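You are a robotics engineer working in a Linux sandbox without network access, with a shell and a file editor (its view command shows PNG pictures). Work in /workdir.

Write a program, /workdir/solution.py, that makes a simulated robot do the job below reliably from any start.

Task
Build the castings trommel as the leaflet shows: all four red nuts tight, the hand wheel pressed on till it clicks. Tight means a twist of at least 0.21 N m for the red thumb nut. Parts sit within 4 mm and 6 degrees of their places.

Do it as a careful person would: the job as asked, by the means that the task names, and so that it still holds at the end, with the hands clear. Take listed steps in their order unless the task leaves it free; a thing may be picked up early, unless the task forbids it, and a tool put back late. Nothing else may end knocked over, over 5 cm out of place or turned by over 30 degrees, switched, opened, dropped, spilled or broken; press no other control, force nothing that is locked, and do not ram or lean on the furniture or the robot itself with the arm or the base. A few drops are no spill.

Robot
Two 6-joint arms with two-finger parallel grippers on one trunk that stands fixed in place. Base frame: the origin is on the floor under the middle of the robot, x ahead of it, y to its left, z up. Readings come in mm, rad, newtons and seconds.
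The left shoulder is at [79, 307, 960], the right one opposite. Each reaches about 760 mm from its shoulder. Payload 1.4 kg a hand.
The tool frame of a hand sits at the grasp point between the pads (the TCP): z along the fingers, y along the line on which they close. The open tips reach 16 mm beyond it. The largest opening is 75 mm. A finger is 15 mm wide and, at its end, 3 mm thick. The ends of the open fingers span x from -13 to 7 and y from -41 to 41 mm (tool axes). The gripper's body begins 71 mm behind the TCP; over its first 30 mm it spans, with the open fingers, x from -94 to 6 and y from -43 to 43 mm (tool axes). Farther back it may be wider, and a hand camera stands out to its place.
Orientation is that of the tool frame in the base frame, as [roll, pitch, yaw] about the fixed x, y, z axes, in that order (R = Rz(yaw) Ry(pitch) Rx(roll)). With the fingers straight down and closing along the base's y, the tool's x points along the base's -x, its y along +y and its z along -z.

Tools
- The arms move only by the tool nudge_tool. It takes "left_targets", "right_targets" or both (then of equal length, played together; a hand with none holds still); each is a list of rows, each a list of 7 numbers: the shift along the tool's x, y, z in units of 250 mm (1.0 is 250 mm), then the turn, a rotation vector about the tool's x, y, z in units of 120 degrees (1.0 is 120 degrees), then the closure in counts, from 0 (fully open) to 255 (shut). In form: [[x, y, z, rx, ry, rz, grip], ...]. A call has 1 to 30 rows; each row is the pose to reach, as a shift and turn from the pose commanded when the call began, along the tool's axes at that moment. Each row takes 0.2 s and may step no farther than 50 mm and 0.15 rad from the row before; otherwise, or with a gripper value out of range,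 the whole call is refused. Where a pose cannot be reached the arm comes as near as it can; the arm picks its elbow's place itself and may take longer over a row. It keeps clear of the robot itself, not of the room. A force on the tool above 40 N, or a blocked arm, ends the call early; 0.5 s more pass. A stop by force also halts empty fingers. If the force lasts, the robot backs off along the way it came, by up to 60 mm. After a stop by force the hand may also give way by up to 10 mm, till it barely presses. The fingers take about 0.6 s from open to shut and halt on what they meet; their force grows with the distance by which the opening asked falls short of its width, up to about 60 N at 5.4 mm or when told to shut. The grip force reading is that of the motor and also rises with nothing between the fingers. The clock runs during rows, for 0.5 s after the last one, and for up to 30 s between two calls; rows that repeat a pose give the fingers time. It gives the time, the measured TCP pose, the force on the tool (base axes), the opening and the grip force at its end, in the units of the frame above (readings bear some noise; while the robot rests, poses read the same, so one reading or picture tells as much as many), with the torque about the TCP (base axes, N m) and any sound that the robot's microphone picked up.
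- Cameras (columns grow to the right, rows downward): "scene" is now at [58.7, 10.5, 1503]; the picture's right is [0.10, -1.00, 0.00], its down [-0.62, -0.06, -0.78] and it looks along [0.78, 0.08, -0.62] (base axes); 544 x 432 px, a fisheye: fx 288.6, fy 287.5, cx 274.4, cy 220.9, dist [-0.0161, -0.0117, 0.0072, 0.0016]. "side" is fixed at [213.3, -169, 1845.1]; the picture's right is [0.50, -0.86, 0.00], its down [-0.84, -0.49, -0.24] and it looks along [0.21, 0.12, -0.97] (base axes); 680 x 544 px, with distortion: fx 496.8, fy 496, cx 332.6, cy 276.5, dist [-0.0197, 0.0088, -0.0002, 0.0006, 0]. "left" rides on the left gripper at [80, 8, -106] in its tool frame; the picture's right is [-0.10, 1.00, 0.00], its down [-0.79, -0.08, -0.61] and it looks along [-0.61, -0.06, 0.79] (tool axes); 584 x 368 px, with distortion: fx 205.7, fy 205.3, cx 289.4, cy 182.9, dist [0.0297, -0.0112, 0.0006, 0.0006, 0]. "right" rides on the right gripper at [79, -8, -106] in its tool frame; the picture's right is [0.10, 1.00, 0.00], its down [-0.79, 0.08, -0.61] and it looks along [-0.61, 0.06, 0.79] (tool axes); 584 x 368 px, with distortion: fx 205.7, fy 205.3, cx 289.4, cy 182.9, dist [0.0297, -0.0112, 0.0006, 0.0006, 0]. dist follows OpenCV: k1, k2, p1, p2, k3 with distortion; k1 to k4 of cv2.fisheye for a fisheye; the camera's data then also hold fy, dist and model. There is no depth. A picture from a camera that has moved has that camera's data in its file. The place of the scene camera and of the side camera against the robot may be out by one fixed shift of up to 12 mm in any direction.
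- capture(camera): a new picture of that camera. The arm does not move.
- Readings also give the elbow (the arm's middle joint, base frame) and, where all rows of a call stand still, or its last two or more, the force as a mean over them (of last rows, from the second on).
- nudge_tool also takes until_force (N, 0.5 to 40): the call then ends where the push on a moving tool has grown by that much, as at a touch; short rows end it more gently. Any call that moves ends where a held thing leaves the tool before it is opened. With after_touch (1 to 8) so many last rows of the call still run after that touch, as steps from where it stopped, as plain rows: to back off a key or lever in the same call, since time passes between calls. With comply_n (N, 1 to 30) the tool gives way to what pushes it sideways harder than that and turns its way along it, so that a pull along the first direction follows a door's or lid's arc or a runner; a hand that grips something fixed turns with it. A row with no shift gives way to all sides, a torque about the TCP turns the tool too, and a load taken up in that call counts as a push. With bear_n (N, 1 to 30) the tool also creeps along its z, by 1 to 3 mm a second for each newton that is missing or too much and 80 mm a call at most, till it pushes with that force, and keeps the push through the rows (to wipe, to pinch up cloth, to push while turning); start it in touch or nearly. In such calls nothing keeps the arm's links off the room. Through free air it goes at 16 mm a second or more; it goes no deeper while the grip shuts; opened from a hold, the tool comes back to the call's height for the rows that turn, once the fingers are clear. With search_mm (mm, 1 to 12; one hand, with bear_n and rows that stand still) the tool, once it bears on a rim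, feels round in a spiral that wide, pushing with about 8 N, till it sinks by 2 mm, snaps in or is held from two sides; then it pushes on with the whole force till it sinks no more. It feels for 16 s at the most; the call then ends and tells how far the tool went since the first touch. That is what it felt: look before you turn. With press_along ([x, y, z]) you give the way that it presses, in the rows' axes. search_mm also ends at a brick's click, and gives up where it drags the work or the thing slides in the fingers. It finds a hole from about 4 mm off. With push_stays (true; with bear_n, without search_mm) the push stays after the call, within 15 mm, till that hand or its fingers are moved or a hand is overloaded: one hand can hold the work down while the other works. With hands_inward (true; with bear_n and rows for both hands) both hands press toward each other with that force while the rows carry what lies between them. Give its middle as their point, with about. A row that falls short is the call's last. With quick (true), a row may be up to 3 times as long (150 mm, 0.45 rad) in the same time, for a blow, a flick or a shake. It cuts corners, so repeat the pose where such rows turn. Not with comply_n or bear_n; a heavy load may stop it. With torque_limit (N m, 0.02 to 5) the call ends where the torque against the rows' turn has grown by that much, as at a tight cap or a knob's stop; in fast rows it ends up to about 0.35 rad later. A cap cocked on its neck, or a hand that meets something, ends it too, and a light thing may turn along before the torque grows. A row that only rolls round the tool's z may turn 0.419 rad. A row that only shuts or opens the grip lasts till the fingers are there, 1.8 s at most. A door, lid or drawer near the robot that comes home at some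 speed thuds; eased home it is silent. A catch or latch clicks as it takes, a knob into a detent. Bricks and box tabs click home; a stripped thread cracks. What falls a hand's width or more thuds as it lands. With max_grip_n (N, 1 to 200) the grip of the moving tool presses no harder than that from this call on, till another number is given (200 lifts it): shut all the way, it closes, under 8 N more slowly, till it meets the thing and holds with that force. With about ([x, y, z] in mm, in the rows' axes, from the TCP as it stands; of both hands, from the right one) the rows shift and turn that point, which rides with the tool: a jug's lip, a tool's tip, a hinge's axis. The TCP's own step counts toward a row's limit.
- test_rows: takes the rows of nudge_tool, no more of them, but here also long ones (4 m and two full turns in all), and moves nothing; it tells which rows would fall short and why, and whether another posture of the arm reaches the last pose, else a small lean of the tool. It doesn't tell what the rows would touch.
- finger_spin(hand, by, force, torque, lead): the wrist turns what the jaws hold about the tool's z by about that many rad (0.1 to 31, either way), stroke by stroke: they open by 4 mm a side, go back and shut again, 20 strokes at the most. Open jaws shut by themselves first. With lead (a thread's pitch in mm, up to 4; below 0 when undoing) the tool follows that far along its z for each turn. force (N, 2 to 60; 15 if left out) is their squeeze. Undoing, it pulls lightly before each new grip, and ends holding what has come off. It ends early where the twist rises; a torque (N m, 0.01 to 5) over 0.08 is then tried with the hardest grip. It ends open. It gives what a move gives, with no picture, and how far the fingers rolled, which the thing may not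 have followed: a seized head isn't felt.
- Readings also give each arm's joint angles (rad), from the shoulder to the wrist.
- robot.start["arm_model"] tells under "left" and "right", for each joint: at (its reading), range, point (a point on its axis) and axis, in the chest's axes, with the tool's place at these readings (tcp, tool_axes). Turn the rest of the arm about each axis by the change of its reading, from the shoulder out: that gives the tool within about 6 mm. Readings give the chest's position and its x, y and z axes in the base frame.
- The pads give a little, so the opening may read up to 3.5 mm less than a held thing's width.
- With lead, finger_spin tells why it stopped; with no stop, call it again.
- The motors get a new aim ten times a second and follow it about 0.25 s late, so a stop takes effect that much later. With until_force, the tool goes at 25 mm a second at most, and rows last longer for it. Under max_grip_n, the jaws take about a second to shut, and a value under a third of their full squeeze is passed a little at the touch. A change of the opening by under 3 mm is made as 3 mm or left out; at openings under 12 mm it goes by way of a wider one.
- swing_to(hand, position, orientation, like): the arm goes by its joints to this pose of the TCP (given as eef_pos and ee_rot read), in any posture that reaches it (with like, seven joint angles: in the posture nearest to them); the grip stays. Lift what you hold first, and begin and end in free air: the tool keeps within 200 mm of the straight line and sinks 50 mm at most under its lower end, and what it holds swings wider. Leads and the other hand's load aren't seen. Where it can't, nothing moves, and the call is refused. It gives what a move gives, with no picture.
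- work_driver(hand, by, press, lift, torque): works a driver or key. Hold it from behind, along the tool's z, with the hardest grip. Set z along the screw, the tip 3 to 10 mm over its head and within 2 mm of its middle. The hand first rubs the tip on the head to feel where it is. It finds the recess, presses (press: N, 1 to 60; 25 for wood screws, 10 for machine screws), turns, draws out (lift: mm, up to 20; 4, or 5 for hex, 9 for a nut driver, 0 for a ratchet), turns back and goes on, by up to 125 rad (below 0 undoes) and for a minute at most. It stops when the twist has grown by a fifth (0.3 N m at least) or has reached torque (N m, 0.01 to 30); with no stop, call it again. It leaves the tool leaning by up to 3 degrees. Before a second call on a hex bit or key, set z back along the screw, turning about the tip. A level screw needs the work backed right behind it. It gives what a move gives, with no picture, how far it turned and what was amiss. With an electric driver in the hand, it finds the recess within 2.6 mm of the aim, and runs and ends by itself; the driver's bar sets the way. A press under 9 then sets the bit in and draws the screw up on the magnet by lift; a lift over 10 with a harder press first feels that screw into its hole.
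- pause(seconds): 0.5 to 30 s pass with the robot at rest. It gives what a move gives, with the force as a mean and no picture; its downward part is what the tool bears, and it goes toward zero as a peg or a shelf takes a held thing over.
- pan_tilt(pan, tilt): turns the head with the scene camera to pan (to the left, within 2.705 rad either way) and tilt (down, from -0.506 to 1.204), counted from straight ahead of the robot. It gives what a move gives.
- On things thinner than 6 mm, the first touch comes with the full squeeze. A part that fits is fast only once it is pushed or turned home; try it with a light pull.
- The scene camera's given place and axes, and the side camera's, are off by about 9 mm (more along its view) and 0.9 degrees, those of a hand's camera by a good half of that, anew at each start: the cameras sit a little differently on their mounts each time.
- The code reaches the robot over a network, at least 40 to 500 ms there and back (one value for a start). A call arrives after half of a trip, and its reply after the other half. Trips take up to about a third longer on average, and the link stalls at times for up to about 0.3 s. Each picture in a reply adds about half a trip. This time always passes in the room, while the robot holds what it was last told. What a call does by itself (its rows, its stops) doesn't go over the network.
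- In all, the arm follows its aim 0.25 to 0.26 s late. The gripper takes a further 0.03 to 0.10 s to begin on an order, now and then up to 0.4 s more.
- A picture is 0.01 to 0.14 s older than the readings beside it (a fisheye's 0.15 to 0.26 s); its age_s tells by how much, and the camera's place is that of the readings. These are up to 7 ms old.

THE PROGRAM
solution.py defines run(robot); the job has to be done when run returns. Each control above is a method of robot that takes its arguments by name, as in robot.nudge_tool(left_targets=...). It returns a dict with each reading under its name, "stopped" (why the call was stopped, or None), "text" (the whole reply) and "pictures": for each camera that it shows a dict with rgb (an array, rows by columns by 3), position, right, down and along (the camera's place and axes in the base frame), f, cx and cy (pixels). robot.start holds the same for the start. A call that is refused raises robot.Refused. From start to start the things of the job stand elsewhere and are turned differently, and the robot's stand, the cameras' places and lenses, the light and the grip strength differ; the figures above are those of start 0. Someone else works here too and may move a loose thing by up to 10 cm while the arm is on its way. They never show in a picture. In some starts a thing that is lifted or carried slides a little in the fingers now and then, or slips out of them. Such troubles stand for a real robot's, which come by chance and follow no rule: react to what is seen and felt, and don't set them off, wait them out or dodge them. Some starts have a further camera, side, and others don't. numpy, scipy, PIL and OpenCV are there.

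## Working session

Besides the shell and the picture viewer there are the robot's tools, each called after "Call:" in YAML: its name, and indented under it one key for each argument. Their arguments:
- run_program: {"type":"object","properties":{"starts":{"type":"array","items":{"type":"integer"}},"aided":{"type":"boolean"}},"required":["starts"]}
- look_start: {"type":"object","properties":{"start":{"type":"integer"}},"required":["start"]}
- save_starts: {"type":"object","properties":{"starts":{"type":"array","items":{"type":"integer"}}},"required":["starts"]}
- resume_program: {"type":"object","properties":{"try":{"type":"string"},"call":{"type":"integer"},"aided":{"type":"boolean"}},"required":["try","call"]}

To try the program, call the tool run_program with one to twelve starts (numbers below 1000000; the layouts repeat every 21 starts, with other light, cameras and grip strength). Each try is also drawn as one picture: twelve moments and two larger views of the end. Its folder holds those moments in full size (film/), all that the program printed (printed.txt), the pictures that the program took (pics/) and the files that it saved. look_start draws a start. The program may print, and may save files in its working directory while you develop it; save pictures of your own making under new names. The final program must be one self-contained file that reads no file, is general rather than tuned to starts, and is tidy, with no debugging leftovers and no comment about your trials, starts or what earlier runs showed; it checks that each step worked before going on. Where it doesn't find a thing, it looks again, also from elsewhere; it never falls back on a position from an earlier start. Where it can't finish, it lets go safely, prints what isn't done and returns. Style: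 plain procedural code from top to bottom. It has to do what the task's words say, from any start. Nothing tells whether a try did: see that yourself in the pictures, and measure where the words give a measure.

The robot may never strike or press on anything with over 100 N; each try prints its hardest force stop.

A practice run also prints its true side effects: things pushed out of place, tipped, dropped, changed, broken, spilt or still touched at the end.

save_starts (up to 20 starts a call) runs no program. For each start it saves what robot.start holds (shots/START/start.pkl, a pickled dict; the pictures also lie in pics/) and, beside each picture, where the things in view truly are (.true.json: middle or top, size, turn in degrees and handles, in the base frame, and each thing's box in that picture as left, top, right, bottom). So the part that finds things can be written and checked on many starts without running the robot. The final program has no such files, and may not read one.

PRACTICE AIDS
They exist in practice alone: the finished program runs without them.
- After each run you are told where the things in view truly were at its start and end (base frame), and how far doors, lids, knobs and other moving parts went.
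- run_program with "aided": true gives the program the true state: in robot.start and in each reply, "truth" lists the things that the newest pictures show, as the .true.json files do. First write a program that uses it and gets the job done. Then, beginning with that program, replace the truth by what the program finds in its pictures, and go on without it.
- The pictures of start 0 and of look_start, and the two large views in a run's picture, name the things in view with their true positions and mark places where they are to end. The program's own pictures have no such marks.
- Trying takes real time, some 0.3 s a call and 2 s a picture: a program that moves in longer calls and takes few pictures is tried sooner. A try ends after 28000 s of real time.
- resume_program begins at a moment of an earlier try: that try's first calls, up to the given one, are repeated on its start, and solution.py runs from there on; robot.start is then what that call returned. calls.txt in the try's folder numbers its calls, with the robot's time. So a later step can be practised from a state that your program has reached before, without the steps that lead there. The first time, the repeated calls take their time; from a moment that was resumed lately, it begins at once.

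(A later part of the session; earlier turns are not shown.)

```bash
cd /workdir && wc src/*.py && cat src/g_move.py
```

```text
   204   1034   7490 src/a_geom.py
   103    879   6111 src/b_parts.py
   171   1329   9468 src/c_see.py
    43    276   1914 src/d_arm.py
   182    970   7649 src/e_know.py
   255   1908  14458 src/f_find.py
   234   1574  12122 src/g_move.py
   200   1552  11592 src/h_plan.py
   206   1243  10263 src/i_look.py
   244   1449  11664 src/j_act.py
   258   1767  13659 src/k_work.py
    64    368   2938 src/l_job.py
  2164  14349 109328 total


# ---------------------------------------------------------------- keeping clear

FINGER_BALLS = np.array([(x, r, z, r) for z, x0, r, n in ((14.5, -8, 1.5, 3), (9, -12, 1.8, 4), (3, -16, 2.2, 4), (-4, -21, 2.6, 4),
                                                         (-12, -28, 3.3, 5), (-21, -37, 4.7, 5), (-32, -50, 7, 5), (-44, -70, 10, 5))
                         for x in np.linspace(x0 + r, 7.5 - r, n)] + [(x, 12, -60, 14) for x in np.linspace(-86, -4, 5)])
HAND_BALLS = np.array([(x, y, -80, 19) for x in np.linspace(-84, -9, 4) for y in (-28, 0, 28)]
                      + [(-44, 0, -120, 35), (-44, 0, -165, 35), (15, 0, -117, 14), (38, 0, -117, 14), (60, 0, -117, 15), (87, 0, -116, 23)])
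LINK_BALLS = [(4, (-65, 0, 0), 40), (3, (-45, 0, 35), 40), (3, (0, 0, 0), 48), (2, (-60, 0, 180), 38), (2, (-60, 0, 110), 38),
              (2, (-20, 0, 20), 65), (1, (0, 0, 170), 42), (1, (0, 0, 90), 42), (1, (0, 0, 0), 62)]
RADII = np.r_[FINGER_BALLS[:, 3], FINGER_BALLS[:, 3], HAND_BALLS[:, 3], [r for _, _, r in LINK_BALLS]]
ROOM = dict(T=np.eye(4), shape=make_shape([('grey', box(-120, 180, -435, 435, 796, 868)), ('grey', box(-90, 45, -80, 80, 0, 1500)),
                                           ('grey', rod(76, 860, 965, at(60, 300))), ('grey', rod(76, 860, 965, at(60, -300))),
                                           ('grey', box(0, 1200, 800, 900, 0, 1500)), ('grey', box(0, 1200, -900, -720, 0, 1500))], 500))


def gaps(points, radii, things, far=40.0):
    """For each ball its distance from the nearest of the things, up to far."""
    flat, r = points.reshape(-1, 3).astype(np.float32), np.broadcast_to(radii, points.shape[:-1]).ravel()
    gap, low, high = np.full(len(flat), far), flat.min(0, initial=1e4), flat.max(0, initial=-1e4)
    for thing in things:
        shape, centre = thing['shape'], centre_of(thing)
        if norm(np.clip(centre, low, high) - centre) < shape['radius'] + far + 65:
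            local = apply(inv(thing['T']).astype(np.float32), flat)
            x, y, z = (np.abs(local - np.float32(shape['centre'])) - np.float32(shape['half'])).T
            near = np.flatnonzero(np.maximum(np.maximum(x, y), z) - r < gap)
            for k in np.array_split(near, len(near) // 4000 + 1)[:len(near)]:
                d = np.maximum.reduceat(local[k] @ np.float32(shape['planes'][:, :3].T) - np.float32(shape['walls']), shape['first'], 1)
                gap[k] = np.minimum(gap[k], np.maximum(d[:, 0::2], -d[:, 1::2]).min(1) - r[k])
    return gap.reshape(points.shape[:-1])


def balls_of(hand, q, opening):
    """The centres of balls that fill the fingers, the hand and the arm, for each row of joint angles."""
    base, tool = frame_errors(hand)
    frames = links(hand, q + joint_errors(q) @ hand['errors'][6:16])
    T, finger = base @ frames[-1] @ tool, FINGER_BALLS[:, :3] + np.multiply.outer(opening, Y)[..., None, :] / 2
    arm = np.stack([apply(base @ frames[k], p) for k, p, _ in LINK_BALLS], 1)
    return np.concatenate([apply(T, finger), apply(T, finger * [1, -1, 1]), apply(T, HAND_BALLS[:, :3]), arm], 1)


def obstacles(*but):
    return [thing for thing in known() if not thing['hand'] and not any(thing is other for other in but)] + [ROOM]


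def skin_of(thing):
    points = thing['shape']['points']
    return points[::len(points) // 150 + 1]


def clearance(hand, q, opening, things, carried=None, alone=False):
    """For each row of joint angles, how far the arm and what it carries stay from things, itself and the other arm."""
    balls = balls_of(hand, q, opening)
    gap, big = gaps(balls[:, :-3], RADII[:-3], things).min(1), np.r_[1, 41, np.flatnonzero(RADII > 9)]
    pairs = [(big[:-9], balls[:, -3:], RADII[-3:])]
    if not alone:
        other = other_hand(hand)
        pairs.append((big, balls_of(other, other['q'][None], other['width'])[:, big], RADII[big]))
    for mine, theirs, radii in pairs:
        gap = np.minimum(gap, (norm(balls[:, mine, None] - theirs[:, None]) - RADII[mine, None] - radii).min((1, 2)))
    if carried:
        skin = apply(true_pose(hand, q) @ carried['local'], skin_of(carried))
        gap = np.minimum(gap, gaps(skin, 0.0, things).min(1))
        gap = np.minimum(gap, (norm(skin[:, ::5, None] - balls[:, None, -6:]) - RADII[-6:]).min((1, 2)))
    return gap


def other_hand(hand):
    return WORLD['hands'][hand is WORLD['hands'][0]]


def joint_room(q):
    """How far the joints are from their limits, and the elbow from being straight."""
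    return np.minimum(np.minimum(q - LOWEST, HIGHEST - q).min(-1), 0.5 * (q[..., 2] - ELBOW_BEND - 0.25))


# ---------------------------------------------------------------- moving

SHUT = 0.0
PARKED = np.array([0.35, -0.3, 1.5, 1.2, 0, 0])
BACKLASH = np.array([5, 9, 9, 8, 5, 5]) / 1000
STIFFNESS = np.array([80, 80, 80, 10, 10, 10]) * 1000.0
LEAST = LOWEST + [0, 0, 0.3, 0, 0, 0]


def call(name, **arguments):
    reply = getattr(WORLD['robot'], name)(**arguments)
    if 't' in reply:
        note_readings(reply)
    WORLD['clicks'] += any(line.startswith('heard') and ('click' in line or 'snap' in line) for line in reply['text'].split('\n'))
    return reply


def play(moves, **options):
    """Plays (hand, poses, openings) together, one row for each pose. Tells whether all the rows ran."""
    count = max(len(poses) for _, poses, _ in moves)
    for first in range(0, count, 30):
        targets = {}
        for hand, poses, openings in moves:
            k = np.arange(first, min(first + 30, count)).clip(0, len(poses) - 1)
            steps, openings = inv(hand['aim']) @ np.asarray(poses)[k], np.broadcast_to(openings, len(poses))[k]
            turns = Rotation.from_matrix(steps[:, :3, :3]).as_rotvec() / (120 * DEG)
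            targets[hand['name'] + '_targets'] = np.c_[steps[:, :3, 3] / 250, turns, np.clip(255 - 3.4 * openings, 0, 255)].tolist()
            hand.update(aim=poses[k[-1]], opening=openings[-1])
        reply = call('nudge_tool', **targets, **options)
        if reply['stopped'] or 'out of reach' in reply['text']:
            for hand, _, _ in moves:
                hand['aim'] = plain_pose(hand, hand['q'])
            return False
    return True


def rows_to(start, poses, stride=45.0):
    """The poses, with more put between them where they lie over a stride apart."""
    rows = []
    for A, B in zip([start] + list(poses), poses):
        d = twist_of(B @ inv(A), A[:3, 3])
        count = int(max(norm(d[:3]) / stride, norm(d[3:]) / 0.14)) + 1
        rows += [between(A, B, (k + 1) / count) for k in range(count)]
    return rows


def follow(hand, q, opening=None, stride=45.0):
    rows = rows_to(hand['aim'], plain_pose(hand, np.clip(q, LEAST, HIGHEST)), stride)
    done, thing = play([(hand, rows, hand['opening'] if opening is None else opening)]), hand['holds']
    if thing and not done:
        set_fingers(hand, SHUT)
    if thing and hand['width'] < min(0.5 * hand['grip'], 4):
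        suppose(thing, thing['T'], spread(20, 20, 20, 20, 20, 20), GROUND)
        thing['found'], hand['holds'] = False, None
        raise RuntimeError('the ' + thing['kind'] + ' slipped out of the fingers')
    return done


def together(hands, goals, stride=0.03):
    """Takes the aims of the arms evenly to these joint angles."""
    ends = np.array([(plain_joints(hand, hand['aim']), np.clip(q, LEAST, HIGHEST)) for hand, q in zip(hands, goals)])
    count = int(np.abs(np.diff(ends, axis=1)).max() / stride) + 2
    return play([(hand, rows_to(hand['aim'], plain_pose(hand, np.linspace(*pair, count + 1)[1:])), hand['opening'])
                 for hand, pair in zip(hands, ends)])


def ease(hands):
    """Lets the arms stop pressing."""
    for _ in range(3):
        if max(np.abs((plain_joints(hand, hand['aim']) - hand['q']) / BACKLASH).max() for hand in hands) > 3:
            together(hands, [hand['q'] for hand in hands], 0.05)


def set_fingers(hand, opening, **options):
    play([(hand, [hand['aim']] * 2, opening)], **options)


def spaced(hand, corners, stride, eased=False):
    """Joint angles along a broken line, about a stride apart for the hand."""
    dense = np.concatenate([np.linspace(a, b, 12) for a, b in zip(corners, corners[1:])])
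    poses = plain_pose(hand, dense)
    turns = norm(np.diff(poses[:, :3, :3], axis=0).reshape(-1, 9)) / 2 ** 0.5
    way = np.r_[0, np.cumsum(np.maximum(norm(np.diff(poses[:, :3, 3], axis=0)), 320 * turns) + 1e-6)]
    steps = np.ones(int(way[-1] / stride) + 1)
    marks = np.cumsum(np.r_[0.35, 0.7, steps[2:], 0.65, 0.3, 0.1] if eased else np.r_[0, steps])
    return np.stack([np.interp(marks / marks[-1] * way[-1], way, column) for column in dense.T], 1)


def route(hand, goal, opening):
    """A clear broken line of joint angles to the goal: straight, or lifted and drawn in at either end."""
    lift, draw, things = np.array([0, -1, 0, 1, 0, 0]), np.array([0, -0.5, 1, -0.5, 0, 0]), obstacles()
    ends = np.array([hand['q'], goal])
    heights = true_pose(hand, ends)[:, 2, 3]
    detours = [np.zeros((2, 6))] + [np.outer(np.maximum(top - heights, 25) / 430, lift) + back * draw
                                    for back in (0, 0.5) for top in (0, 860, 920, 980, 1050, 1130)]
    detours += [np.outer(RANDOM.uniform(0, 0.8, 2), lift) + np.outer(RANDOM.uniform(-0.3, 1, 2), draw) + RANDOM.normal(size=(2, 6)) * 0.15
                for _ in range(40)]
    best = (-np.inf, None)
    for detour in detours:
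        corners = np.r_[ends[:1], np.clip(ends + detour, LOWEST + [0.02, 0.02, 0.5, 0.02, 0.02, 0.02], HIGHEST - 0.02), ends[1:]]
        q = spaced(hand, corners, 16)
        gap, count = clearance(hand, q, opening, things, hand['holds']), np.arange(len(q))
        due = np.minimum(np.minimum(gap[0] + 3 * count, gap[-1] + 3 * count[::-1]) - 1, 24)
        if gap.min() > min(gap[0], gap[-1], 8) - 2:
            best = max(best, ((gap - due).min(), corners), key=lambda option: option[0])
        if best[0] > -1:
            break
    if best[1] is None:
        raise RuntimeError('no clear way for the ' + hand['name'] + ' arm')
    return best[1]


def travel(hand, goal, opening=None):
    """Takes the arm to these joint angles along a clear way."""
    opening = hand['opening'] if opening is None else opening
    for _ in range(3):
        corners = route(hand, goal, max(opening, hand['width'] * bool(hand['holds'])))
        if follow(hand, np.r_[spaced(hand, corners, 42, eased=True), [goal]], opening):
            return
    raise RuntimeError('the ' + hand['name'] + ' arm was stopped on its way')


def park(hand):
    goal = PARKED * [hand['side'], 1, 1, 1, 1, 1]
    if np.abs(hand['q'] - goal).max() > 0.1:
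        travel(hand, goal)


def shifted(T, by):
    return at(*np.moveaxis(by, -1, 0)) @ T


def approach(hand, T, back, stride=9.0, free=True, force=None):
    """Brings the tool in a straight line from T + back to T, each joint coming from one side so that its lag is known."""
    count = int(norm(back) / stride) + 2
    left = np.r_[1, np.linspace(1, 0, count + 1)[:-1], 0.5 / count, 0.15 / count, 0]
    q = joints_for(hand, shifted(T, np.outer(left, back)))
    lag = BACKLASH * np.sign(q[-1] - q[-4] + 1e-9)
    q += np.outer(np.minimum(np.arange(len(q)).clip(1) * 1.1 - 2.6, 1), lag)
    if force is not None:
        q = np.r_[q, q[-1] + np.outer([0.3, 0.7, 1], force @ jacobian(hand, q[-1])[:3] / STIFFNESS)]
    done = follow(hand, q, stride=20)
    if done and free and force is None:
        hand['aim'] = plain_pose(hand, hand['q'] + lag)
    return done


def leading(hand, poses, force=np.zeros(3)):
    """Joint angles to command, so that the tool goes through the poses against the joints' friction and presses with the force."""
    q = joints_for(hand, np.array(poses))
    lag = np.clip(8 * np.diff(q, axis=0, prepend=[hand['q']]), -BACKLASH, BACKLASH)
    return q + lag + np.array([force @ jacobian(hand, row)[:3] for row in q]) / STIFFNESS


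def glide(hand, T, stride=10.0, force=np.zeros(3)):
    """Moves the tool in a straight line from where it is to T."""
    return follow(hand, leading(hand, rows_to(hand['T'], [between(hand['T'], T, 0.06), T], stride), force))
```

```bash
cd /workdir && cat src/j_act.py
```

```text
# ---------------------------------------------------------------- taking and setting

ROUND = ('nut', 'roller', 'post', 'drum', 'wheel')
PADS = 9 * Z


def in_fingers(thing, hand, slide, turn):
    """The covariance of a held thing that may slide and turn between the pads."""
    A = recentre(apply(hand['T'], PADS), centre_of(thing))
    return A @ turned(spread(slide, min(0.4 * slide, 0.5), slide, min(turn, 1.0), turn, min(turn, 1.0)), hand['T']) @ A.T


def take_hold(thing, hand, G):
    """The fingers have shut on the thing, which squares it to their pads."""
    free = np.array([1, 0, 1, 0, 1, 0])
    A = recentre(apply(hand['T'], PADS), centre_of(thing)) @ np.kron(np.eye(2), hand['T'][:3, :3])
    T = hand['T'] @ twist(free * twist_of(inv(hand['T']) @ thing['T'] @ G, PADS), PADS) @ inv(G)
    suppose(thing, T, in_fingers(thing, hand, 1.0, 1.2), thing, hand, A * free @ inv(A))
    hand.update(holds=thing, grip=hand['width'])


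def reach_for(hand, thing, grasp, opening):
    """Puts the open fingers round the thing, with the tool at this pose in the thing's frame."""
    tool = thing['T'] @ grasp
    travel(hand, joints_for(hand, shifted(tool, way_back(tool))), opening)
    if not sight(hand, thing):
        raise RuntimeError('the ' + thing['kind'] + ' is not where it was')
    level_out(thing)
    tool = thing['T'] @ grasp
    approach(hand, shifted(tool, way_back(tool, 20)), way_back(tool, 20))
    approach(hand, tool, way_back(tool, 20), free=False)
    note('at grasp', miss=inv(tool)[:3, :3] @ (hand['T'] - tool)[:3, 3])


def pick_up(thing, plan):
    hand = plan['hand']
    park(other_hand(hand))
    reach_for(hand, thing, plan['tool'], plan['opening'])
    set_fingers(hand, SHUT, max_grip_n=200)
    note('shut', width=hand['width'], due=plan['width'])
    if abs(hand['width'] + 1 - plan['width']) > 4:
        open_up(hand)
        thing['found'] = False
        raise RuntimeError('the fingers missed the ' + thing['kind'])
    take_hold(thing, hand, plan['G'])
    skin = apply(thing['T'], skin_of(thing))
    lift = next((h for h in (40, 70, 100) if gaps(skin + h * Z, 0.0, things_of(*LANDMARKS)).min() > 4), 140)
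    glide(hand, shifted(hand['T'], lift * Z), 8)


def open_up(hand):
    """Eases the arm, opens the fingers as far as there is room and draws them back."""
    thing, hand['holds'] = hand['holds'], None
    openings = np.minimum(hand['width'] + np.array([15, 12, 9, 7]), 75)
    room = clearance(hand, np.array([hand['q']] * 4), openings, obstacles(), alone=True)
    rows = rows_to(hand['aim'], [plain_pose(hand, hand['q'])] * 5)
    opening = openings[np.minimum(room, min(room.max() - 0.3, 3)).argmax()]
    if thing:
        suppose(thing, thing['T'], spread(1, 1, 1.5, 1.5, 1.5, 1.5), thing)
    play([(hand, rows, np.r_[np.full(len(rows) - 3, hand['opening']), np.full(3, opening)])])
    clear = shifted(hand['T'], way_back(hand['T']))
    if not glide(hand, clear):
        glide(hand, clear)


def watch(thing, view):
    """Tells from the view of the hand that holds it whether the thing has slid in the fingers, or swung down."""
    hand, scene = thing['hand'], [other for other in scene_of(view['camera']) if other is not thing]
    pivot, options = hand['T'] @ at(*PADS), []
    for swing, slide, turn in [(0, 0.2, 0.3)] + [(a, 3.5, 8) for a in np.arange(-4, 5) * 16 * DEG]:
        trial = dict(thing, T=pivot @ ry(swing) @ inv(pivot) @ thing['T'])
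        if abs(swing) < 20 * DEG or centre_of(trial)[2] < centre_of(thing)[2] - 4:
            fit = match(view, [trial], scene + [trial], centre_of(trial), doubt(thing, view['camera']) + in_fingers(trial, hand, slide, turn), 2, 200)
            T = twist(fit['d'], fit['centre']) @ trial['T']
            options.append((fit['score'] - 0.07 * (slide > 1) - 0.15 * min(norm(logr(T @ inv(thing['T']))), 0.5), T))
    best = max(options, key=lambda option: option[0])
    note('watch', s=np.array([o[0] for o in options]) * 100, moved=twist_of(inv(hand['T']) @ best[1] @ inv(thing['T']) @ hand['T'], PADS) / [1, 1, 1, DEG, DEG, DEG], slid=best is not options[0])
    slid = best is not options[0] and best[0] > 0.24
    if slid:
        suppose(thing, best[1], in_fingers(thing, hand, 1.5, 2.5), hand, hand)
    return slid


def tool_at(thing, goal, height):
    """The pose of the tool that holds the thing this high over its place."""
    return goal['base']['T'] @ at(z=height) @ goal['place'] @ inv(thing['local'])


def offset_of(thing, goal):
    return (inv(goal['base']['T']) @ thing['T'] - goal['place'])[:3, 3]


def like_places(thing, goal):
    return goal['place'] @ (spins(24) if thing['kind'] == 'nut' else ALIKE[thing['kind']])


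def axis_of(goal):
    return goal['base']['T'][:3, 2]


def misfit(thing, goal):
    """How far the thing is from its place: the shift of its middle and its turn."""
    places = goal['base']['T'] @ like_places(thing, goal)
    nearest = places[(places[:, :3, :3] * thing['T'][:3, :3]).sum((1, 2)).argmax()]
    turn = angle(nearest[:3, 2], thing['T'][:3, 2]) if thing['kind'] in ROUND else norm(logr(thing['T'] @ inv(nearest)))
    return centre_of(thing) - apply(nearest, thing['shape']['centre']), turn


def bring_over(thing, goal):
    """Carries the held thing to a little over its place. Returns the goal, turned as the grasp suits it."""
    hand, height = thing['hand'], goal['entry'] + 22
    for _ in range(3):
        places, grasp = like_places(thing, goal), dict(G=inv(thing['local']), width=hand['width'])
        costs = sum(np.minimum(place_costs(hand, thing, goal['base']['T'] @ at(z=slack) @ places, axis_of(goal) * (height - slack), [grasp]), 100)
                    for slack in (0, 3))
        if costs.min() >= 200:
            break
        goal = dict(goal, place=places[costs.argmin()])
        travel(hand, joints_for(hand, tool_at(thing, goal, height)))
        view = look(hand['camera'], goal['base'])
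        watch(thing, view)
        measure(view, [thing], 0.3)
        if misfit(thing, goal)[1] < 10 * DEG:
            return goal
    raise RuntimeError('the ' + thing['kind'] + ' has swung too far in the fingers')


def rub(hand, tool, axis, length, width, force, turn=0.0, count=27):
    """Presses against the axis and rubs to and fro about this tool pose, in strokes along the way that the arm gives most."""
    J = np.cross(axis, jacobian(hand, hand['q'])[:3].T)
    across, k = np.linalg.eigh(J.T / STIFFNESS @ J)[1][:, -1] * RANDOM.choice([1, -1]), np.arange(count) + 1
    shifts = np.outer(length * np.sin(k * PI / 3), np.cross(axis, across)) + np.outer(np.linspace(-width, width, count), across)
    poses = [twist(np.r_[shift, axis * turn * np.sin(n * PI / 4.5)], tool[:3, 3]) @ tool for n, shift in zip(k, shifts)]
    follow(hand, leading(hand, poses + [tool, shifted(tool, -0.5 * axis)], -force * axis))


def look_on(thing, goal, unlike):
    """Measures the held thing against its place with the camera of the other hand."""
    hand, base = thing['hand'], goal['base']
    helper = other_hand(hand)
    if helper['opening'] != SHUT and onlooker(helper, apply(base['T'], goal['place'][:3, 3] + (goal['entry'] + 3) * Z), axis_of(goal), unlike):
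        view = look(helper['camera'], base)
        if base['on']:
            measure(view, [base], 0.3, NUDGED / 4)
        measure(view, [thing], 0.3, in_fingers(thing, hand, 1.0, 1.5))


def enter(thing, goal):
    """Sets the held thing onto its stud or into its socket: by sight, then by trying round about and rubbing on the rim."""
    hand, axis, entry = thing['hand'], axis_of(goal), goal['entry']
    hidden, inside = thing['kind'] in ('post', 'hopper'), max(entry - 4, 2.5)
    for attempt in range(11):
        approach(hand, tool_at(thing, goal, entry + 6), 12 * axis)
        view = look(hand['camera'], goal['base'])
        if watch(thing, view):
            measure(view, [thing], 0.3)
        if attempt + hidden in (1, 2, 7):
            look_on(thing, goal, (hand if attempt + hidden == 1 else other_hand(hand))['camera'])
        note('hover', off=offset_of(thing, goal) - entry * Z, attempt=attempt)
        aside = (attempt > 1) * (1 + 0.2 * attempt) * (goal['base']['T'] @ rz(2.4 * attempt))[:3, 0]
        if not approach(hand, shifted(tool_at(thing, goal, entry - 1.5), aside), 11 * axis, 5, force=-2.5 * axis):
            break
        note('peck', off=offset_of(thing, goal) - entry * Z)
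        height = offset_of(thing, goal)[2]
        if height > inside:
            size = 1.5 if attempt or hidden else 1.0
            rub(hand, tool_at(thing, goal, height), axis, 4.5 * size, 2 * size, 2.5)
            note('rub', off=offset_of(thing, goal) - entry * Z)
        offset = offset_of(thing, goal)
        if offset[2] < inside and norm(offset[:2]) < 8:
            return
    raise RuntimeError('the ' + thing['kind'] + ' does not go in')


def seat(thing, goal):
    """Lowers the held thing the rest of the way, and shakes it down where it sticks."""
    hand, axis = thing['hand'], axis_of(goal)
    glide(hand, tool_at(thing, goal, 0), 7, -2 * axis)
    note('down', off=offset_of(thing, goal))
    for force in (3, 4, 7):
        height = offset_of(thing, goal)[2]
        if height > 0.3 + 0.4 * force:
            rub(hand, tool_at(thing, goal, min(height / 2, 3)), axis, 2 + force, force / 2, force, 3 * DEG, 18)
            note('shaken', off=offset_of(thing, goal))


def set_down(thing, spot):
    """Sets the held thing down on a free spot."""
    hand, table = thing['hand'], the('table')
    goal = bring_over(thing, dict(base=table, place=inv(table['T']) @ spot, entry=9))
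    approach(hand, tool_at(thing, goal, -1), 25 * Z, 6, force=-2 * Z)
    open_up(hand)
    sight(hand, thing)


def set_aside(thing):
    plan = plan_transfer(thing, np.full((2, len(GRASPS[thing['kind']])), np.inf))
    if not plan:
        thing['found'] = False
        raise RuntimeError('no hand can take the ' + thing['kind'] + ' out of the way')
    pick_up(thing, plan)
    set_down(thing, plan['spot'])


def fetch(thing, goal):
    """Takes the thing in a grasp with which it can go to its place, by way of a free spot if need be."""
    for _ in range(5):
        if not thing['found']:
            find_again(thing)
        goals, lift = goal['base']['T'] @ at(z=1) @ like_places(thing, goal), axis_of(goal) * (goal['entry'] + 22)
        plan = plan_transfer(thing, np.array([place_costs(hand, thing, goals, lift, GRASPS[thing['kind']]).min(0) for hand in WORLD['hands']]))
        if not plan:
            set_aside(blocker_of(thing))
            continue
        pick_up(thing, plan)
        if plan['spot'] is None:
            return
        set_down(thing, plan['spot'])
    raise RuntimeError('the ' + thing['kind'] + ' could not be brought within reach')


def in_place(thing, goal):
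    shift, turn = misfit(thing, goal)
    note('misfit ' + thing['kind'], found=thing['found'], shift=shift @ the('bed')['T'][:3, :3], turn=turn / DEG)
    return norm(shift) < 4.2 and shift[2] < 2.4 and turn < 3 * DEG + 1.2 / thing['shape']['radius']


def check_place(hand, thing, goal):
    if not (sight(hand, thing) and in_place(thing, goal) or any(inspect(thing) and in_place(thing, goal) for _ in range(2))):
        raise RuntimeError('the ' + thing['kind'] + ' does not sit in its place')


def mount(thing, goal):
    """Takes the thing to its place and checks that it sits there."""
    fetch(thing, goal)
    hand, goal = thing['hand'], bring_over(thing, goal)
    enter(thing, goal)
    park(other_hand(hand))
    seat(thing, goal)
    open_up(hand)
    check_place(hand, thing, goal)
    suppose(thing, thing['T'], np.zeros((6, 6)), thing, goal['base'])
```

```bash
cd /workdir && cat src/k_work.py src/l_job.py
```

```text
# ---------------------------------------------------------------- the bed

FEET = np.array([(x, y, 0) for x in (-140, 140) for y in (-80, 80)])
HANDLES = np.array([(x, y, 34) for x, y in STUDS])
STUD_GRASPS = (spins(24)[:, None] @ [grasp['G'] for grasp in pinches([DOWN], 7, 12, flips=[0], most=10)]).reshape(-1, 4, 4)


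def plan_drag(beds):
    """The best grasps for the two hands on the two studs while the bed goes through these poses, and their cost."""
    bed, choices, big = the('bed'), [], RADII > 9
    for hand, handle in zip(WORLD['hands'], HANDLES):
        tools = at(*apply(beds, handle).T)[:, None] @ STUD_GRASPS
        costs = np.max([tool_costs(hand, row, 22.0, 5 * Z, obstacles(bed) + [dict(bed, T=T), ROOM]) for row, T in zip(tools, beds)], 0)
        costs += 4 * np.maximum(0.45 - joint_room(joints_for(hand, tools)), 0).max(0)
        best = np.argsort(costs)[:40]
        ends = tools[[0, -1]][:, best]
        balls = [balls_of(hand, joints_for(hand, row), 22.0)[:, big] for row in np.r_[tools[:, best], shifted(ends, way_back(ends))]]
        choices.append((costs[best], tools[0, best], np.float32(balls)))
    (left_costs, left_tools, left_balls), (right_costs, right_tools, right_balls) = choices
    gap = np.min([(norm(a[:, None, :, None] - b[None, :, None]) - RADII[big] - RADII[big, None]).min((2, 3))
                  for a, b in zip(left_balls, right_balls)], 0)
    costs = left_costs[:, None] + right_costs + np.where(gap > 12, 0.003 * np.maximum(55 - gap, 0) ** 2, np.inf)
    i, k = np.unravel_index(costs.argmin(), costs.shape)
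    note('drag option', cost=costs[i, k], gap=gap[i, k], tilts=np.array([angle(T[:3, 2], -Z) for T in (left_tools[i], right_tools[k])]) / DEG)
    return costs[i, k], [inv(bed['T']) @ left_tools[i], inv(bed['T']) @ right_tools[k]]


def drag_bed(goal):
    """Slides the bed by its two studs, bearing part of its weight, as far toward the goal as one hold allows."""
    bed, hands = the('bed'), WORLD['hands']
    for share in (1, 0.55, 0.3):
        end = between(bed['T'], goal, share)
        cost, grasps = plan_drag(np.array([between(bed['T'], end, s) for s in np.linspace(0, 1, 6)]))
        if cost < 4:
            break
    if cost == np.inf:
        raise RuntimeError('the hands cannot both reach the bed')
    for hand, grasp in sorted(zip(hands, grasps), key=lambda pair: -(bed['T'] @ pair[1])[0, 3]):
        reach_for(hand, bed, grasp, 22.0)
        set_fingers(hand, SHUT, max_grip_n=200)
    start, tools, pull = bed['T'], [hand['T'] for hand in hands], 5.0
    first = apply(start, HANDLES)
    now = start
    for _ in range(40):
        way = norm(apply(end, HANDLES) - apply(now, HANDLES)).max()
        if way < 6 or min(hand['width'] for hand in hands) < 2:
            break
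        ahead = between(now, end, min(15 / way, 1))
        slide, step = unit(apply(ahead, FEET) - apply(now, FEET)), apply(ahead, HANDLES) - apply(now, HANDLES)
        moment, arms = np.cross(FEET @ now[:3, :3].T, slide).mean(0), HANDLES * X @ ahead[:3, :3].T
        forces = pull / 2 * (slide.mean(0) + np.cross(moment, arms) / norm(arms[0]) ** 2) * [1, 1, 0]
        forces += min(0.8 * pull, 7) * Z
        together(hands, [leading(hand, [shifted(tool, by)], force)[0]
                         for hand, tool, by, force in zip(hands, tools, apply(ahead, HANDLES) - first, forces)])
        studs = np.array([apply(hand['T'] @ inv(tool), point) for hand, tool, point in zip(hands, tools, first)])
        missing = ((apply(ahead, HANDLES) - studs) * step).sum() / np.sqrt(2 * (step ** 2).sum())
        pull = np.clip(pull + 0.08 * missing, 3, 20)
        now = at(*studs.mean(0)[:2], start[2, 3]) @ rz(np.arctan2(*(studs[1] - studs[0])[1::-1]))
        note('drag', now=np.r_[now[:2, 3], yaw_of(now) / DEG], pull=pull, F=norm(forces), z=studs[:, 2] - first[:, 2], w=np.array([h['width'] for h in hands]))
    ease(hands)
    suppose(bed, now, spread(6, 6, 0.3, 0.1, 0.1, 4), bed)
    for board in things_of(*BOARDS):
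        board['found'] = False
    for hand in hands:
        measure(snapshot(hand['camera']), [bed], 0.3, rough=2)
    for board in things_of(*BOARDS):
        loosen(board, spread(10, 10, 0.1, 0.05, 0.05, 3))
    for hand in hands:
        open_up(hand)
    note('dragged', bed=np.r_[bed['T'][:2, 3], yaw_of(bed['T']) / DEG], end=np.r_[end[:2, 3], yaw_of(end) / DEG])


def askew():
    return abs(wrap(yaw_of(the('bed')['T']) + PI / 2))


def place_bed():
    """Turns the bed to face the robot and draws it within easy reach, once the parts in its way are set aside."""
    bed, front, WORLD['sweep'] = the('bed'), table_front(), []
    y, near = np.mean([board['T'][1, 3] for board in things_of(*BOARDS)]), np.clip(front + 110, 410, 430)
    if askew() < 12 * DEG and bed['T'][0, 3] < near + 48:
        return
    mind_tall_things()
    stages = [at(near, y, bed['T'][2, 3]) @ rz(-PI / 2)]
    if askew() > 25 * DEG:
        stages.insert(0, at(max(min(bed['T'][0, 3], front + 175) - near, 0)) @ stages[0])
    WORLD['sweep'] = [between(A, B, s) for A, B in zip([bed['T']] + stages, stages) for s in np.linspace(0, 1, 15)]
    for thing in sorted(loose_parts(), key=lambda thing: -centre_of(thing)[2]):
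        skin = apply(thing['T'], skin_of(thing))
        if under_bed(skin, 10).any() and ground_under(skin).min() == TABLE:
            set_aside(thing)
    for hand in WORLD['hands']:
        park(hand)
    for stage, most in zip(stages, (40, 25)[-len(stages):]):
        for _ in range(4):
            if norm(apply(stage, HANDLES) - apply(bed['T'], HANDLES)).max() > most:
                drag_bed(stage)
    WORLD['sweep'] = []
    take_stock()
    if askew() > 12 * DEG or bed['T'][0, 3] > near + 48:
        raise RuntimeError('the bed has not come within easy reach')


# ---------------------------------------------------------------- the nuts

THREAD, PITCH = 7.5, 1.25
RUNNING_GRIP = 25.0
# The twist that a tight nut must show: the 0.21 N m asked for, the joints' friction in the reading, and a margin.
TIGHT = 0.95


def plan_strokes(nut, seat):
    """The hand, its first pose in the frame of the nut's seat, and the angle of the longest clear clockwise stroke."""
    grasps, options = np.array([grasp['G'] for grasp in NUT_GRASPS]), []
    poses = at(z=1) @ spins(48)[::-1, None] @ grasps
    for hand in WORLD['hands']:
        costs = tool_costs(hand, seat @ poses, 39.0, 8 * Z, obstacles(nut) + [ROOM], poses.size)
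        for count in range(5, 26):
            rows = (np.arange(48)[:, None] + np.arange(count)) % 48
            worth = count * (1 - 1.3 * (grasps[:, 0, 2] ** 2 + grasps[:, 1, 2] ** 2)) / (1 + 0.6 * costs[rows].max(1))
            first, k = np.unravel_index(worth.argmax(), worth.shape)
            options.append((worth.max(), hand, poses[first, k], (count - 1) * PI / 24))
    worth, hand, grasp, sweep = max(options, key=lambda option: option[0])
    note('plan strokes', hand=hand['name'], cost=sweep / DEG, k=int(round(angle(grasp[:3, 2], -Z) / DEG)), spot=False, closing=np.arctan2(grasp[1, 1], grasp[0, 1]) / DEG)
    if worth == 0:
        raise RuntimeError('there is no room to turn a nut')
    return hand, grasp, sweep


def stroke(hand, seat, grasp, sweep, grip):
    """Opens the fingers, turns them back about the nut, shuts them and turns the nut on by this angle."""
    now = sweep / 2 + wrap(-yaw_of(inv(seat) @ hand['T'] @ inv(grasp)) - sweep / 2)
    back, forth = (np.linspace(a, b, int(abs(b - a) / 0.33) + 2)[1:] for a, b in ((now, 0), (0, sweep)))
    rows = list(plain_pose(hand, leading(hand, seat @ rz(-np.r_[back, forth]) @ grasp, -Z)))
    rows = [hand['aim']] + rows[:len(back)] + [rows[len(back) - 1]] * 2 + rows[len(back):]
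    play([(hand, rows, [38.0] * (len(back) + 2) + [SHUT] * (len(forth) + 1))], quick=True, max_grip_n=grip)


def tighten(hand, seat, grasp, sweep):
    """Turns the nut on in small steps with the hardest grip, till it is tight or the stroke ends. Returns the greatest twist."""
    stroke(hand, seat, grasp, 0.0, 200)
    tool, turn, twists = inv(seat) @ hand['T'], 0.0, [0.0]
    while turn < sweep and twists[-1] < TIGHT:
        turn += np.clip((TIGHT + 0.3 - twists[-1]) / 8, 0.05, 0.12)
        follow(hand, leading(hand, [seat @ rz(-turn) @ tool]))
        twists.append(hand['torque'][2])
    note('snug', w=hand['width'], r=np.rint(100 * np.array(twists[1:])).astype(int))
    ease([hand])
    return max(twists)


def nut_height(hand, nut, goal, guess):
    """Measures how high the nut is over its seat."""
    bed = goal['base']
    T = bed['T'] @ goal['place'] @ at(z=guess) @ rz(yaw_of(inv(bed['T']) @ hand['T'] @ ACROSS))
    suppose(nut, T, spread(0.4, 0.4, 2.5, 0.7, 0.7, 15), bed, bed)
    if not measure(look(hand['camera'], bed), [nut], 0.3)['good'] and not inspect(nut):
        suppose(nut, nut['T'], NUDGED, GROUND)
        nut['found'] = False
        raise RuntimeError('a nut has come off')
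    note('nut height', h=offset_of(nut, goal)[2])
    return offset_of(nut, goal)[2]


def screw_on(nut, goal):
    """Sets the nut on its thread, runs it down with a grip that slips before it can harm the thread, and tightens it."""
    bed = goal['base']
    if not nut['on']:
        mount(nut, dict(goal, place=goal['place'] @ at(z=THREAD)))
    hand, grasp, sweep = plan_strokes(nut, bed['T'] @ goal['place'])
    park(other_hand(hand))
    reach_for(hand, bed, goal['place'] @ grasp, 38.0)
    seat, twists, tight = bed['T'] @ goal['place'], [], False
    for _ in range(round(min(offset_of(nut, goal)[2] + 1, THREAD + 0.3) / PITCH * 2 * PI / sweep)):
        stroke(hand, seat, grasp, sweep, RUNNING_GRIP)
        note('stroke', by=(_ + 1) * sweep / 2 / PI, M=hand['torque'][2], w=hand['width'], miss=twist_of(hand['T'] @ inv(seat @ rz(-sweep) @ grasp), apply(seat, 11 * Z)) / [1, 1, 1, DEG, DEG, DEG])
    while len(twists) < 9 and not tight:
        twists.append(tighten(hand, seat, grasp, sweep))
        tight = twists[-1] >= TIGHT or sum(twist > 0.7 * TIGHT for twist in twists) > 3
    open_up(hand)
    if nut_height(hand, nut, goal, 0 if tight else 3) > 2.5 or not tight:
        raise RuntimeError('a nut is not tight on its seat')


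# ---------------------------------------------------------------- the hand wheel

DRUM_PLACE = at(-90, 0, 115.8) @ ry(PI / 2)


def hold_drum(hand, drum):
    """Takes the drum by the top of its ring at the feed end and holds it down on the rollers."""
    costs, tools = pick_costs(hand, drum, drum['T'], [dict(grasp, G=at(z=-85) @ grasp['G']) for grasp in RING_GRASPS])
    if costs.min() == np.inf:
        raise RuntimeError('the drum cannot be held')
    reach_for(hand, drum, inv(drum['T']) @ tools.reshape(-1, 4, 4)[(costs - 0.5 * tools[..., 2, 3]).argmin()], 28.0)
    set_fingers(hand, SHUT, max_grip_n=200)
    if not 5 < hand['width'] < 13:
        raise RuntimeError('the fingers missed the drum')
    tool = hand['T']
    together([hand], leading(hand, [shifted(tool, -Z)], -6 * Z), 0.02)
    return tool


def centre_drum(hand, tool):
    """Slides the drum, which the hand holds by its ring, to the middle of its play between the flanges."""
    bed, push = the('bed'), 0.0
    for _ in range(8):
        look(hand['camera'], bed)
        miss = STUDS[0][0] - apply(inv(bed['T']) @ hand['T'], PADS)[0]
        note('centre', miss=miss)
        if abs(miss) < 1.0:
            break
        push = np.clip(push + 0.3 * miss, -4, 4) * (push * miss >= 0)
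        along = bed['T'][:3, 0]
        glide(hand, shifted(tool, (miss + (hand['T'] - tool)[:3, 3] @ along) * along), 2, push * along)


def squeeze(wheel, goal, ring, force):
    """Pushes the wheel onto the shaft, or pulls it, while the other hand holds against it. Returns the wheel's height over its place."""
    hand, axis, height = wheel['hand'], axis_of(goal), max(offset_of(wheel, goal)[2], 0)
    helper = other_hand(hand)
    together([hand, helper], [leading(hand, [tool_at(wheel, goal, height - np.sign(force))], -force * axis)[0],
                              leading(helper, [shifted(ring, -Z)], 0.9 * force * axis - (5 + 0.3 * abs(force)) * Z)[0]], 0.02)
    note('press', F=force, off=offset_of(wheel, goal), tilt=misfit(wheel, goal)[1] / DEG, helper=(helper['T'] - ring)[:3, 3], w=helper['width'])
    return offset_of(wheel, goal)[2]


def press_on(wheel, goal):
    """Presses the wheel onto the shaft till it clicks, tries it with a light pull, and sets the drum right again."""
    drum = goal['base']
    if not wheel['on']:
        fetch(wheel, goal)
        hand, goal = wheel['hand'], bring_over(wheel, goal)
        helper, clicks = other_hand(hand), WORLD['clicks']
        approach(hand, tool_at(wheel, goal, goal['entry'] + 8), 12 * axis_of(goal))
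        look_on(wheel, goal, hand['camera'])
        ring = hold_drum(helper, drum)
        enter(wheel, goal)
        seat(wheel, goal)
        for force in range(6, 37, 3):
            if squeeze(wheel, goal, ring, force) > 16 - force > 0 or WORLD['clicks'] > clicks:
                break
        ease([hand, helper])
        fast = all(squeeze(wheel, goal, ring, -pull) < 4 + 0.6 * pull for pull in ([5] if WORLD['clicks'] > clicks else [5, 10]))
        ease([hand, helper])
        if not fast:
            glide(hand, tool_at(wheel, goal, goal['entry'] + 12), 4)
            raise RuntimeError('the wheel is not fast on the shaft')
        open_up(hand)
        suppose(wheel, drum['T'] @ goal['place'], NUDGED / 4, drum, drum)
    else:
        helper = WORLD['hands'][0]
        ring = hold_drum(helper, drum)
    centre_drum(helper, ring)
    open_up(helper)
    check_place(helper, drum, dict(base=the('bed'), place=DRUM_PLACE))


# ---------------------------------------------------------------- the job

# The leaflet's steps: what is done, to which part, its place on the bed (the wheel's on the drum), and from what height it goes on.
STEPS = ([(mount, 'stand', at(*p, 14), 28.5) for p in STUDS] + [(screw_on, 'nut', at(*p, 26), 9) for p in STUDS]
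         + [(mount, 'roller', at(x, y, 58.7) @ ry(PI / 2), 26) for x in (85, -85) for y in (42, -42)]
         + [(mount, kind, at(x, 0, 14), 5) for kind, x in (('black_pan', -33.9), ('orange_pan', 33.9), ('white_pan', 126.2))]
         + [(mount, 'post', at(*p, 14), 126) for p in RODS] + [(mount, 'brush', at(0, 67.2, 108), 32)]
         + [(screw_on, 'nut', at(*p, 124), 9) for p in RODS]
         + [(mount, 'drum', DRUM_PLACE, 5), (mount, 'hopper', at(-124.8, 0, 14), 24), (press_on, 'wheel', at(z=192), 12)])


def clear_hands():
    """Lets go of whatever the hands hold, a loose thing on a free spot, and takes them out of the way."""
    hands = WORLD['hands']
    ease([hand for hand in hands if hand['opening'] == SHUT] or hands)
    for hand in hands:
        if not hand['holds'] and clearance(hand, hand['q'][None], hand['width'], obstacles(), alone=True)[0] < 8:
            open_up(hand)
    for hand in sorted(hands, key=lambda hand: bool(hand['holds'])):
        if hand['holds']:
            set_down(hand['holds'], handiest_spot(hand, hand['holds'], inv(hand['holds']['local']), hand['width']))
        park(hand)


def persist(action, *arguments, tries=5):
    """Does a step, and begins it anew with clear hands if it goes wrong. Tells whether it worked."""
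    for attempt in range(tries):
        try:
            if attempt:
                clear_hands()
                mind_landmarks()
            action(*arguments)
            return True
        except (RuntimeError, WORLD['robot'].Refused) as trouble:
            print('Trouble:', trouble)
    return False


def do_step(action, thing, goal):
    loosen(the('bed'), spread(0.7, 0.7, 0.05, 0.02, 0.02, 0.25))
    mind_tall_things()
    action(thing, goal)


def build():
    """Goes through the leaflet. Returns the kinds of the parts that are not in place."""
    if not (persist(take_stock) and persist(place_bed)):
        return [kind for _, kind, _, _ in STEPS]
    for number, (action, kind, place, entry) in enumerate(STEPS):
        goal = dict(base=the('drum' if kind == 'wheel' else 'bed'), place=place, entry=entry)
        thing = min((thing for thing in things_of(kind) if not thing['on']),
                    key=lambda thing: (not thing['found'], kind == 'nut' and thing['T'][2, 2] < 0.9, norm(offset_of(thing, goal))))
        if not persist(do_step, action, thing, goal):
            return [kind for _, kind, _, _ in STEPS[number:]]
    return []


def run(robot):
    wake_up(robot)
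    undone = build()
    persist(clear_hands)
    print('Not done: ' + ', '.join(undone) if undone else 'The trommel is built.')
```

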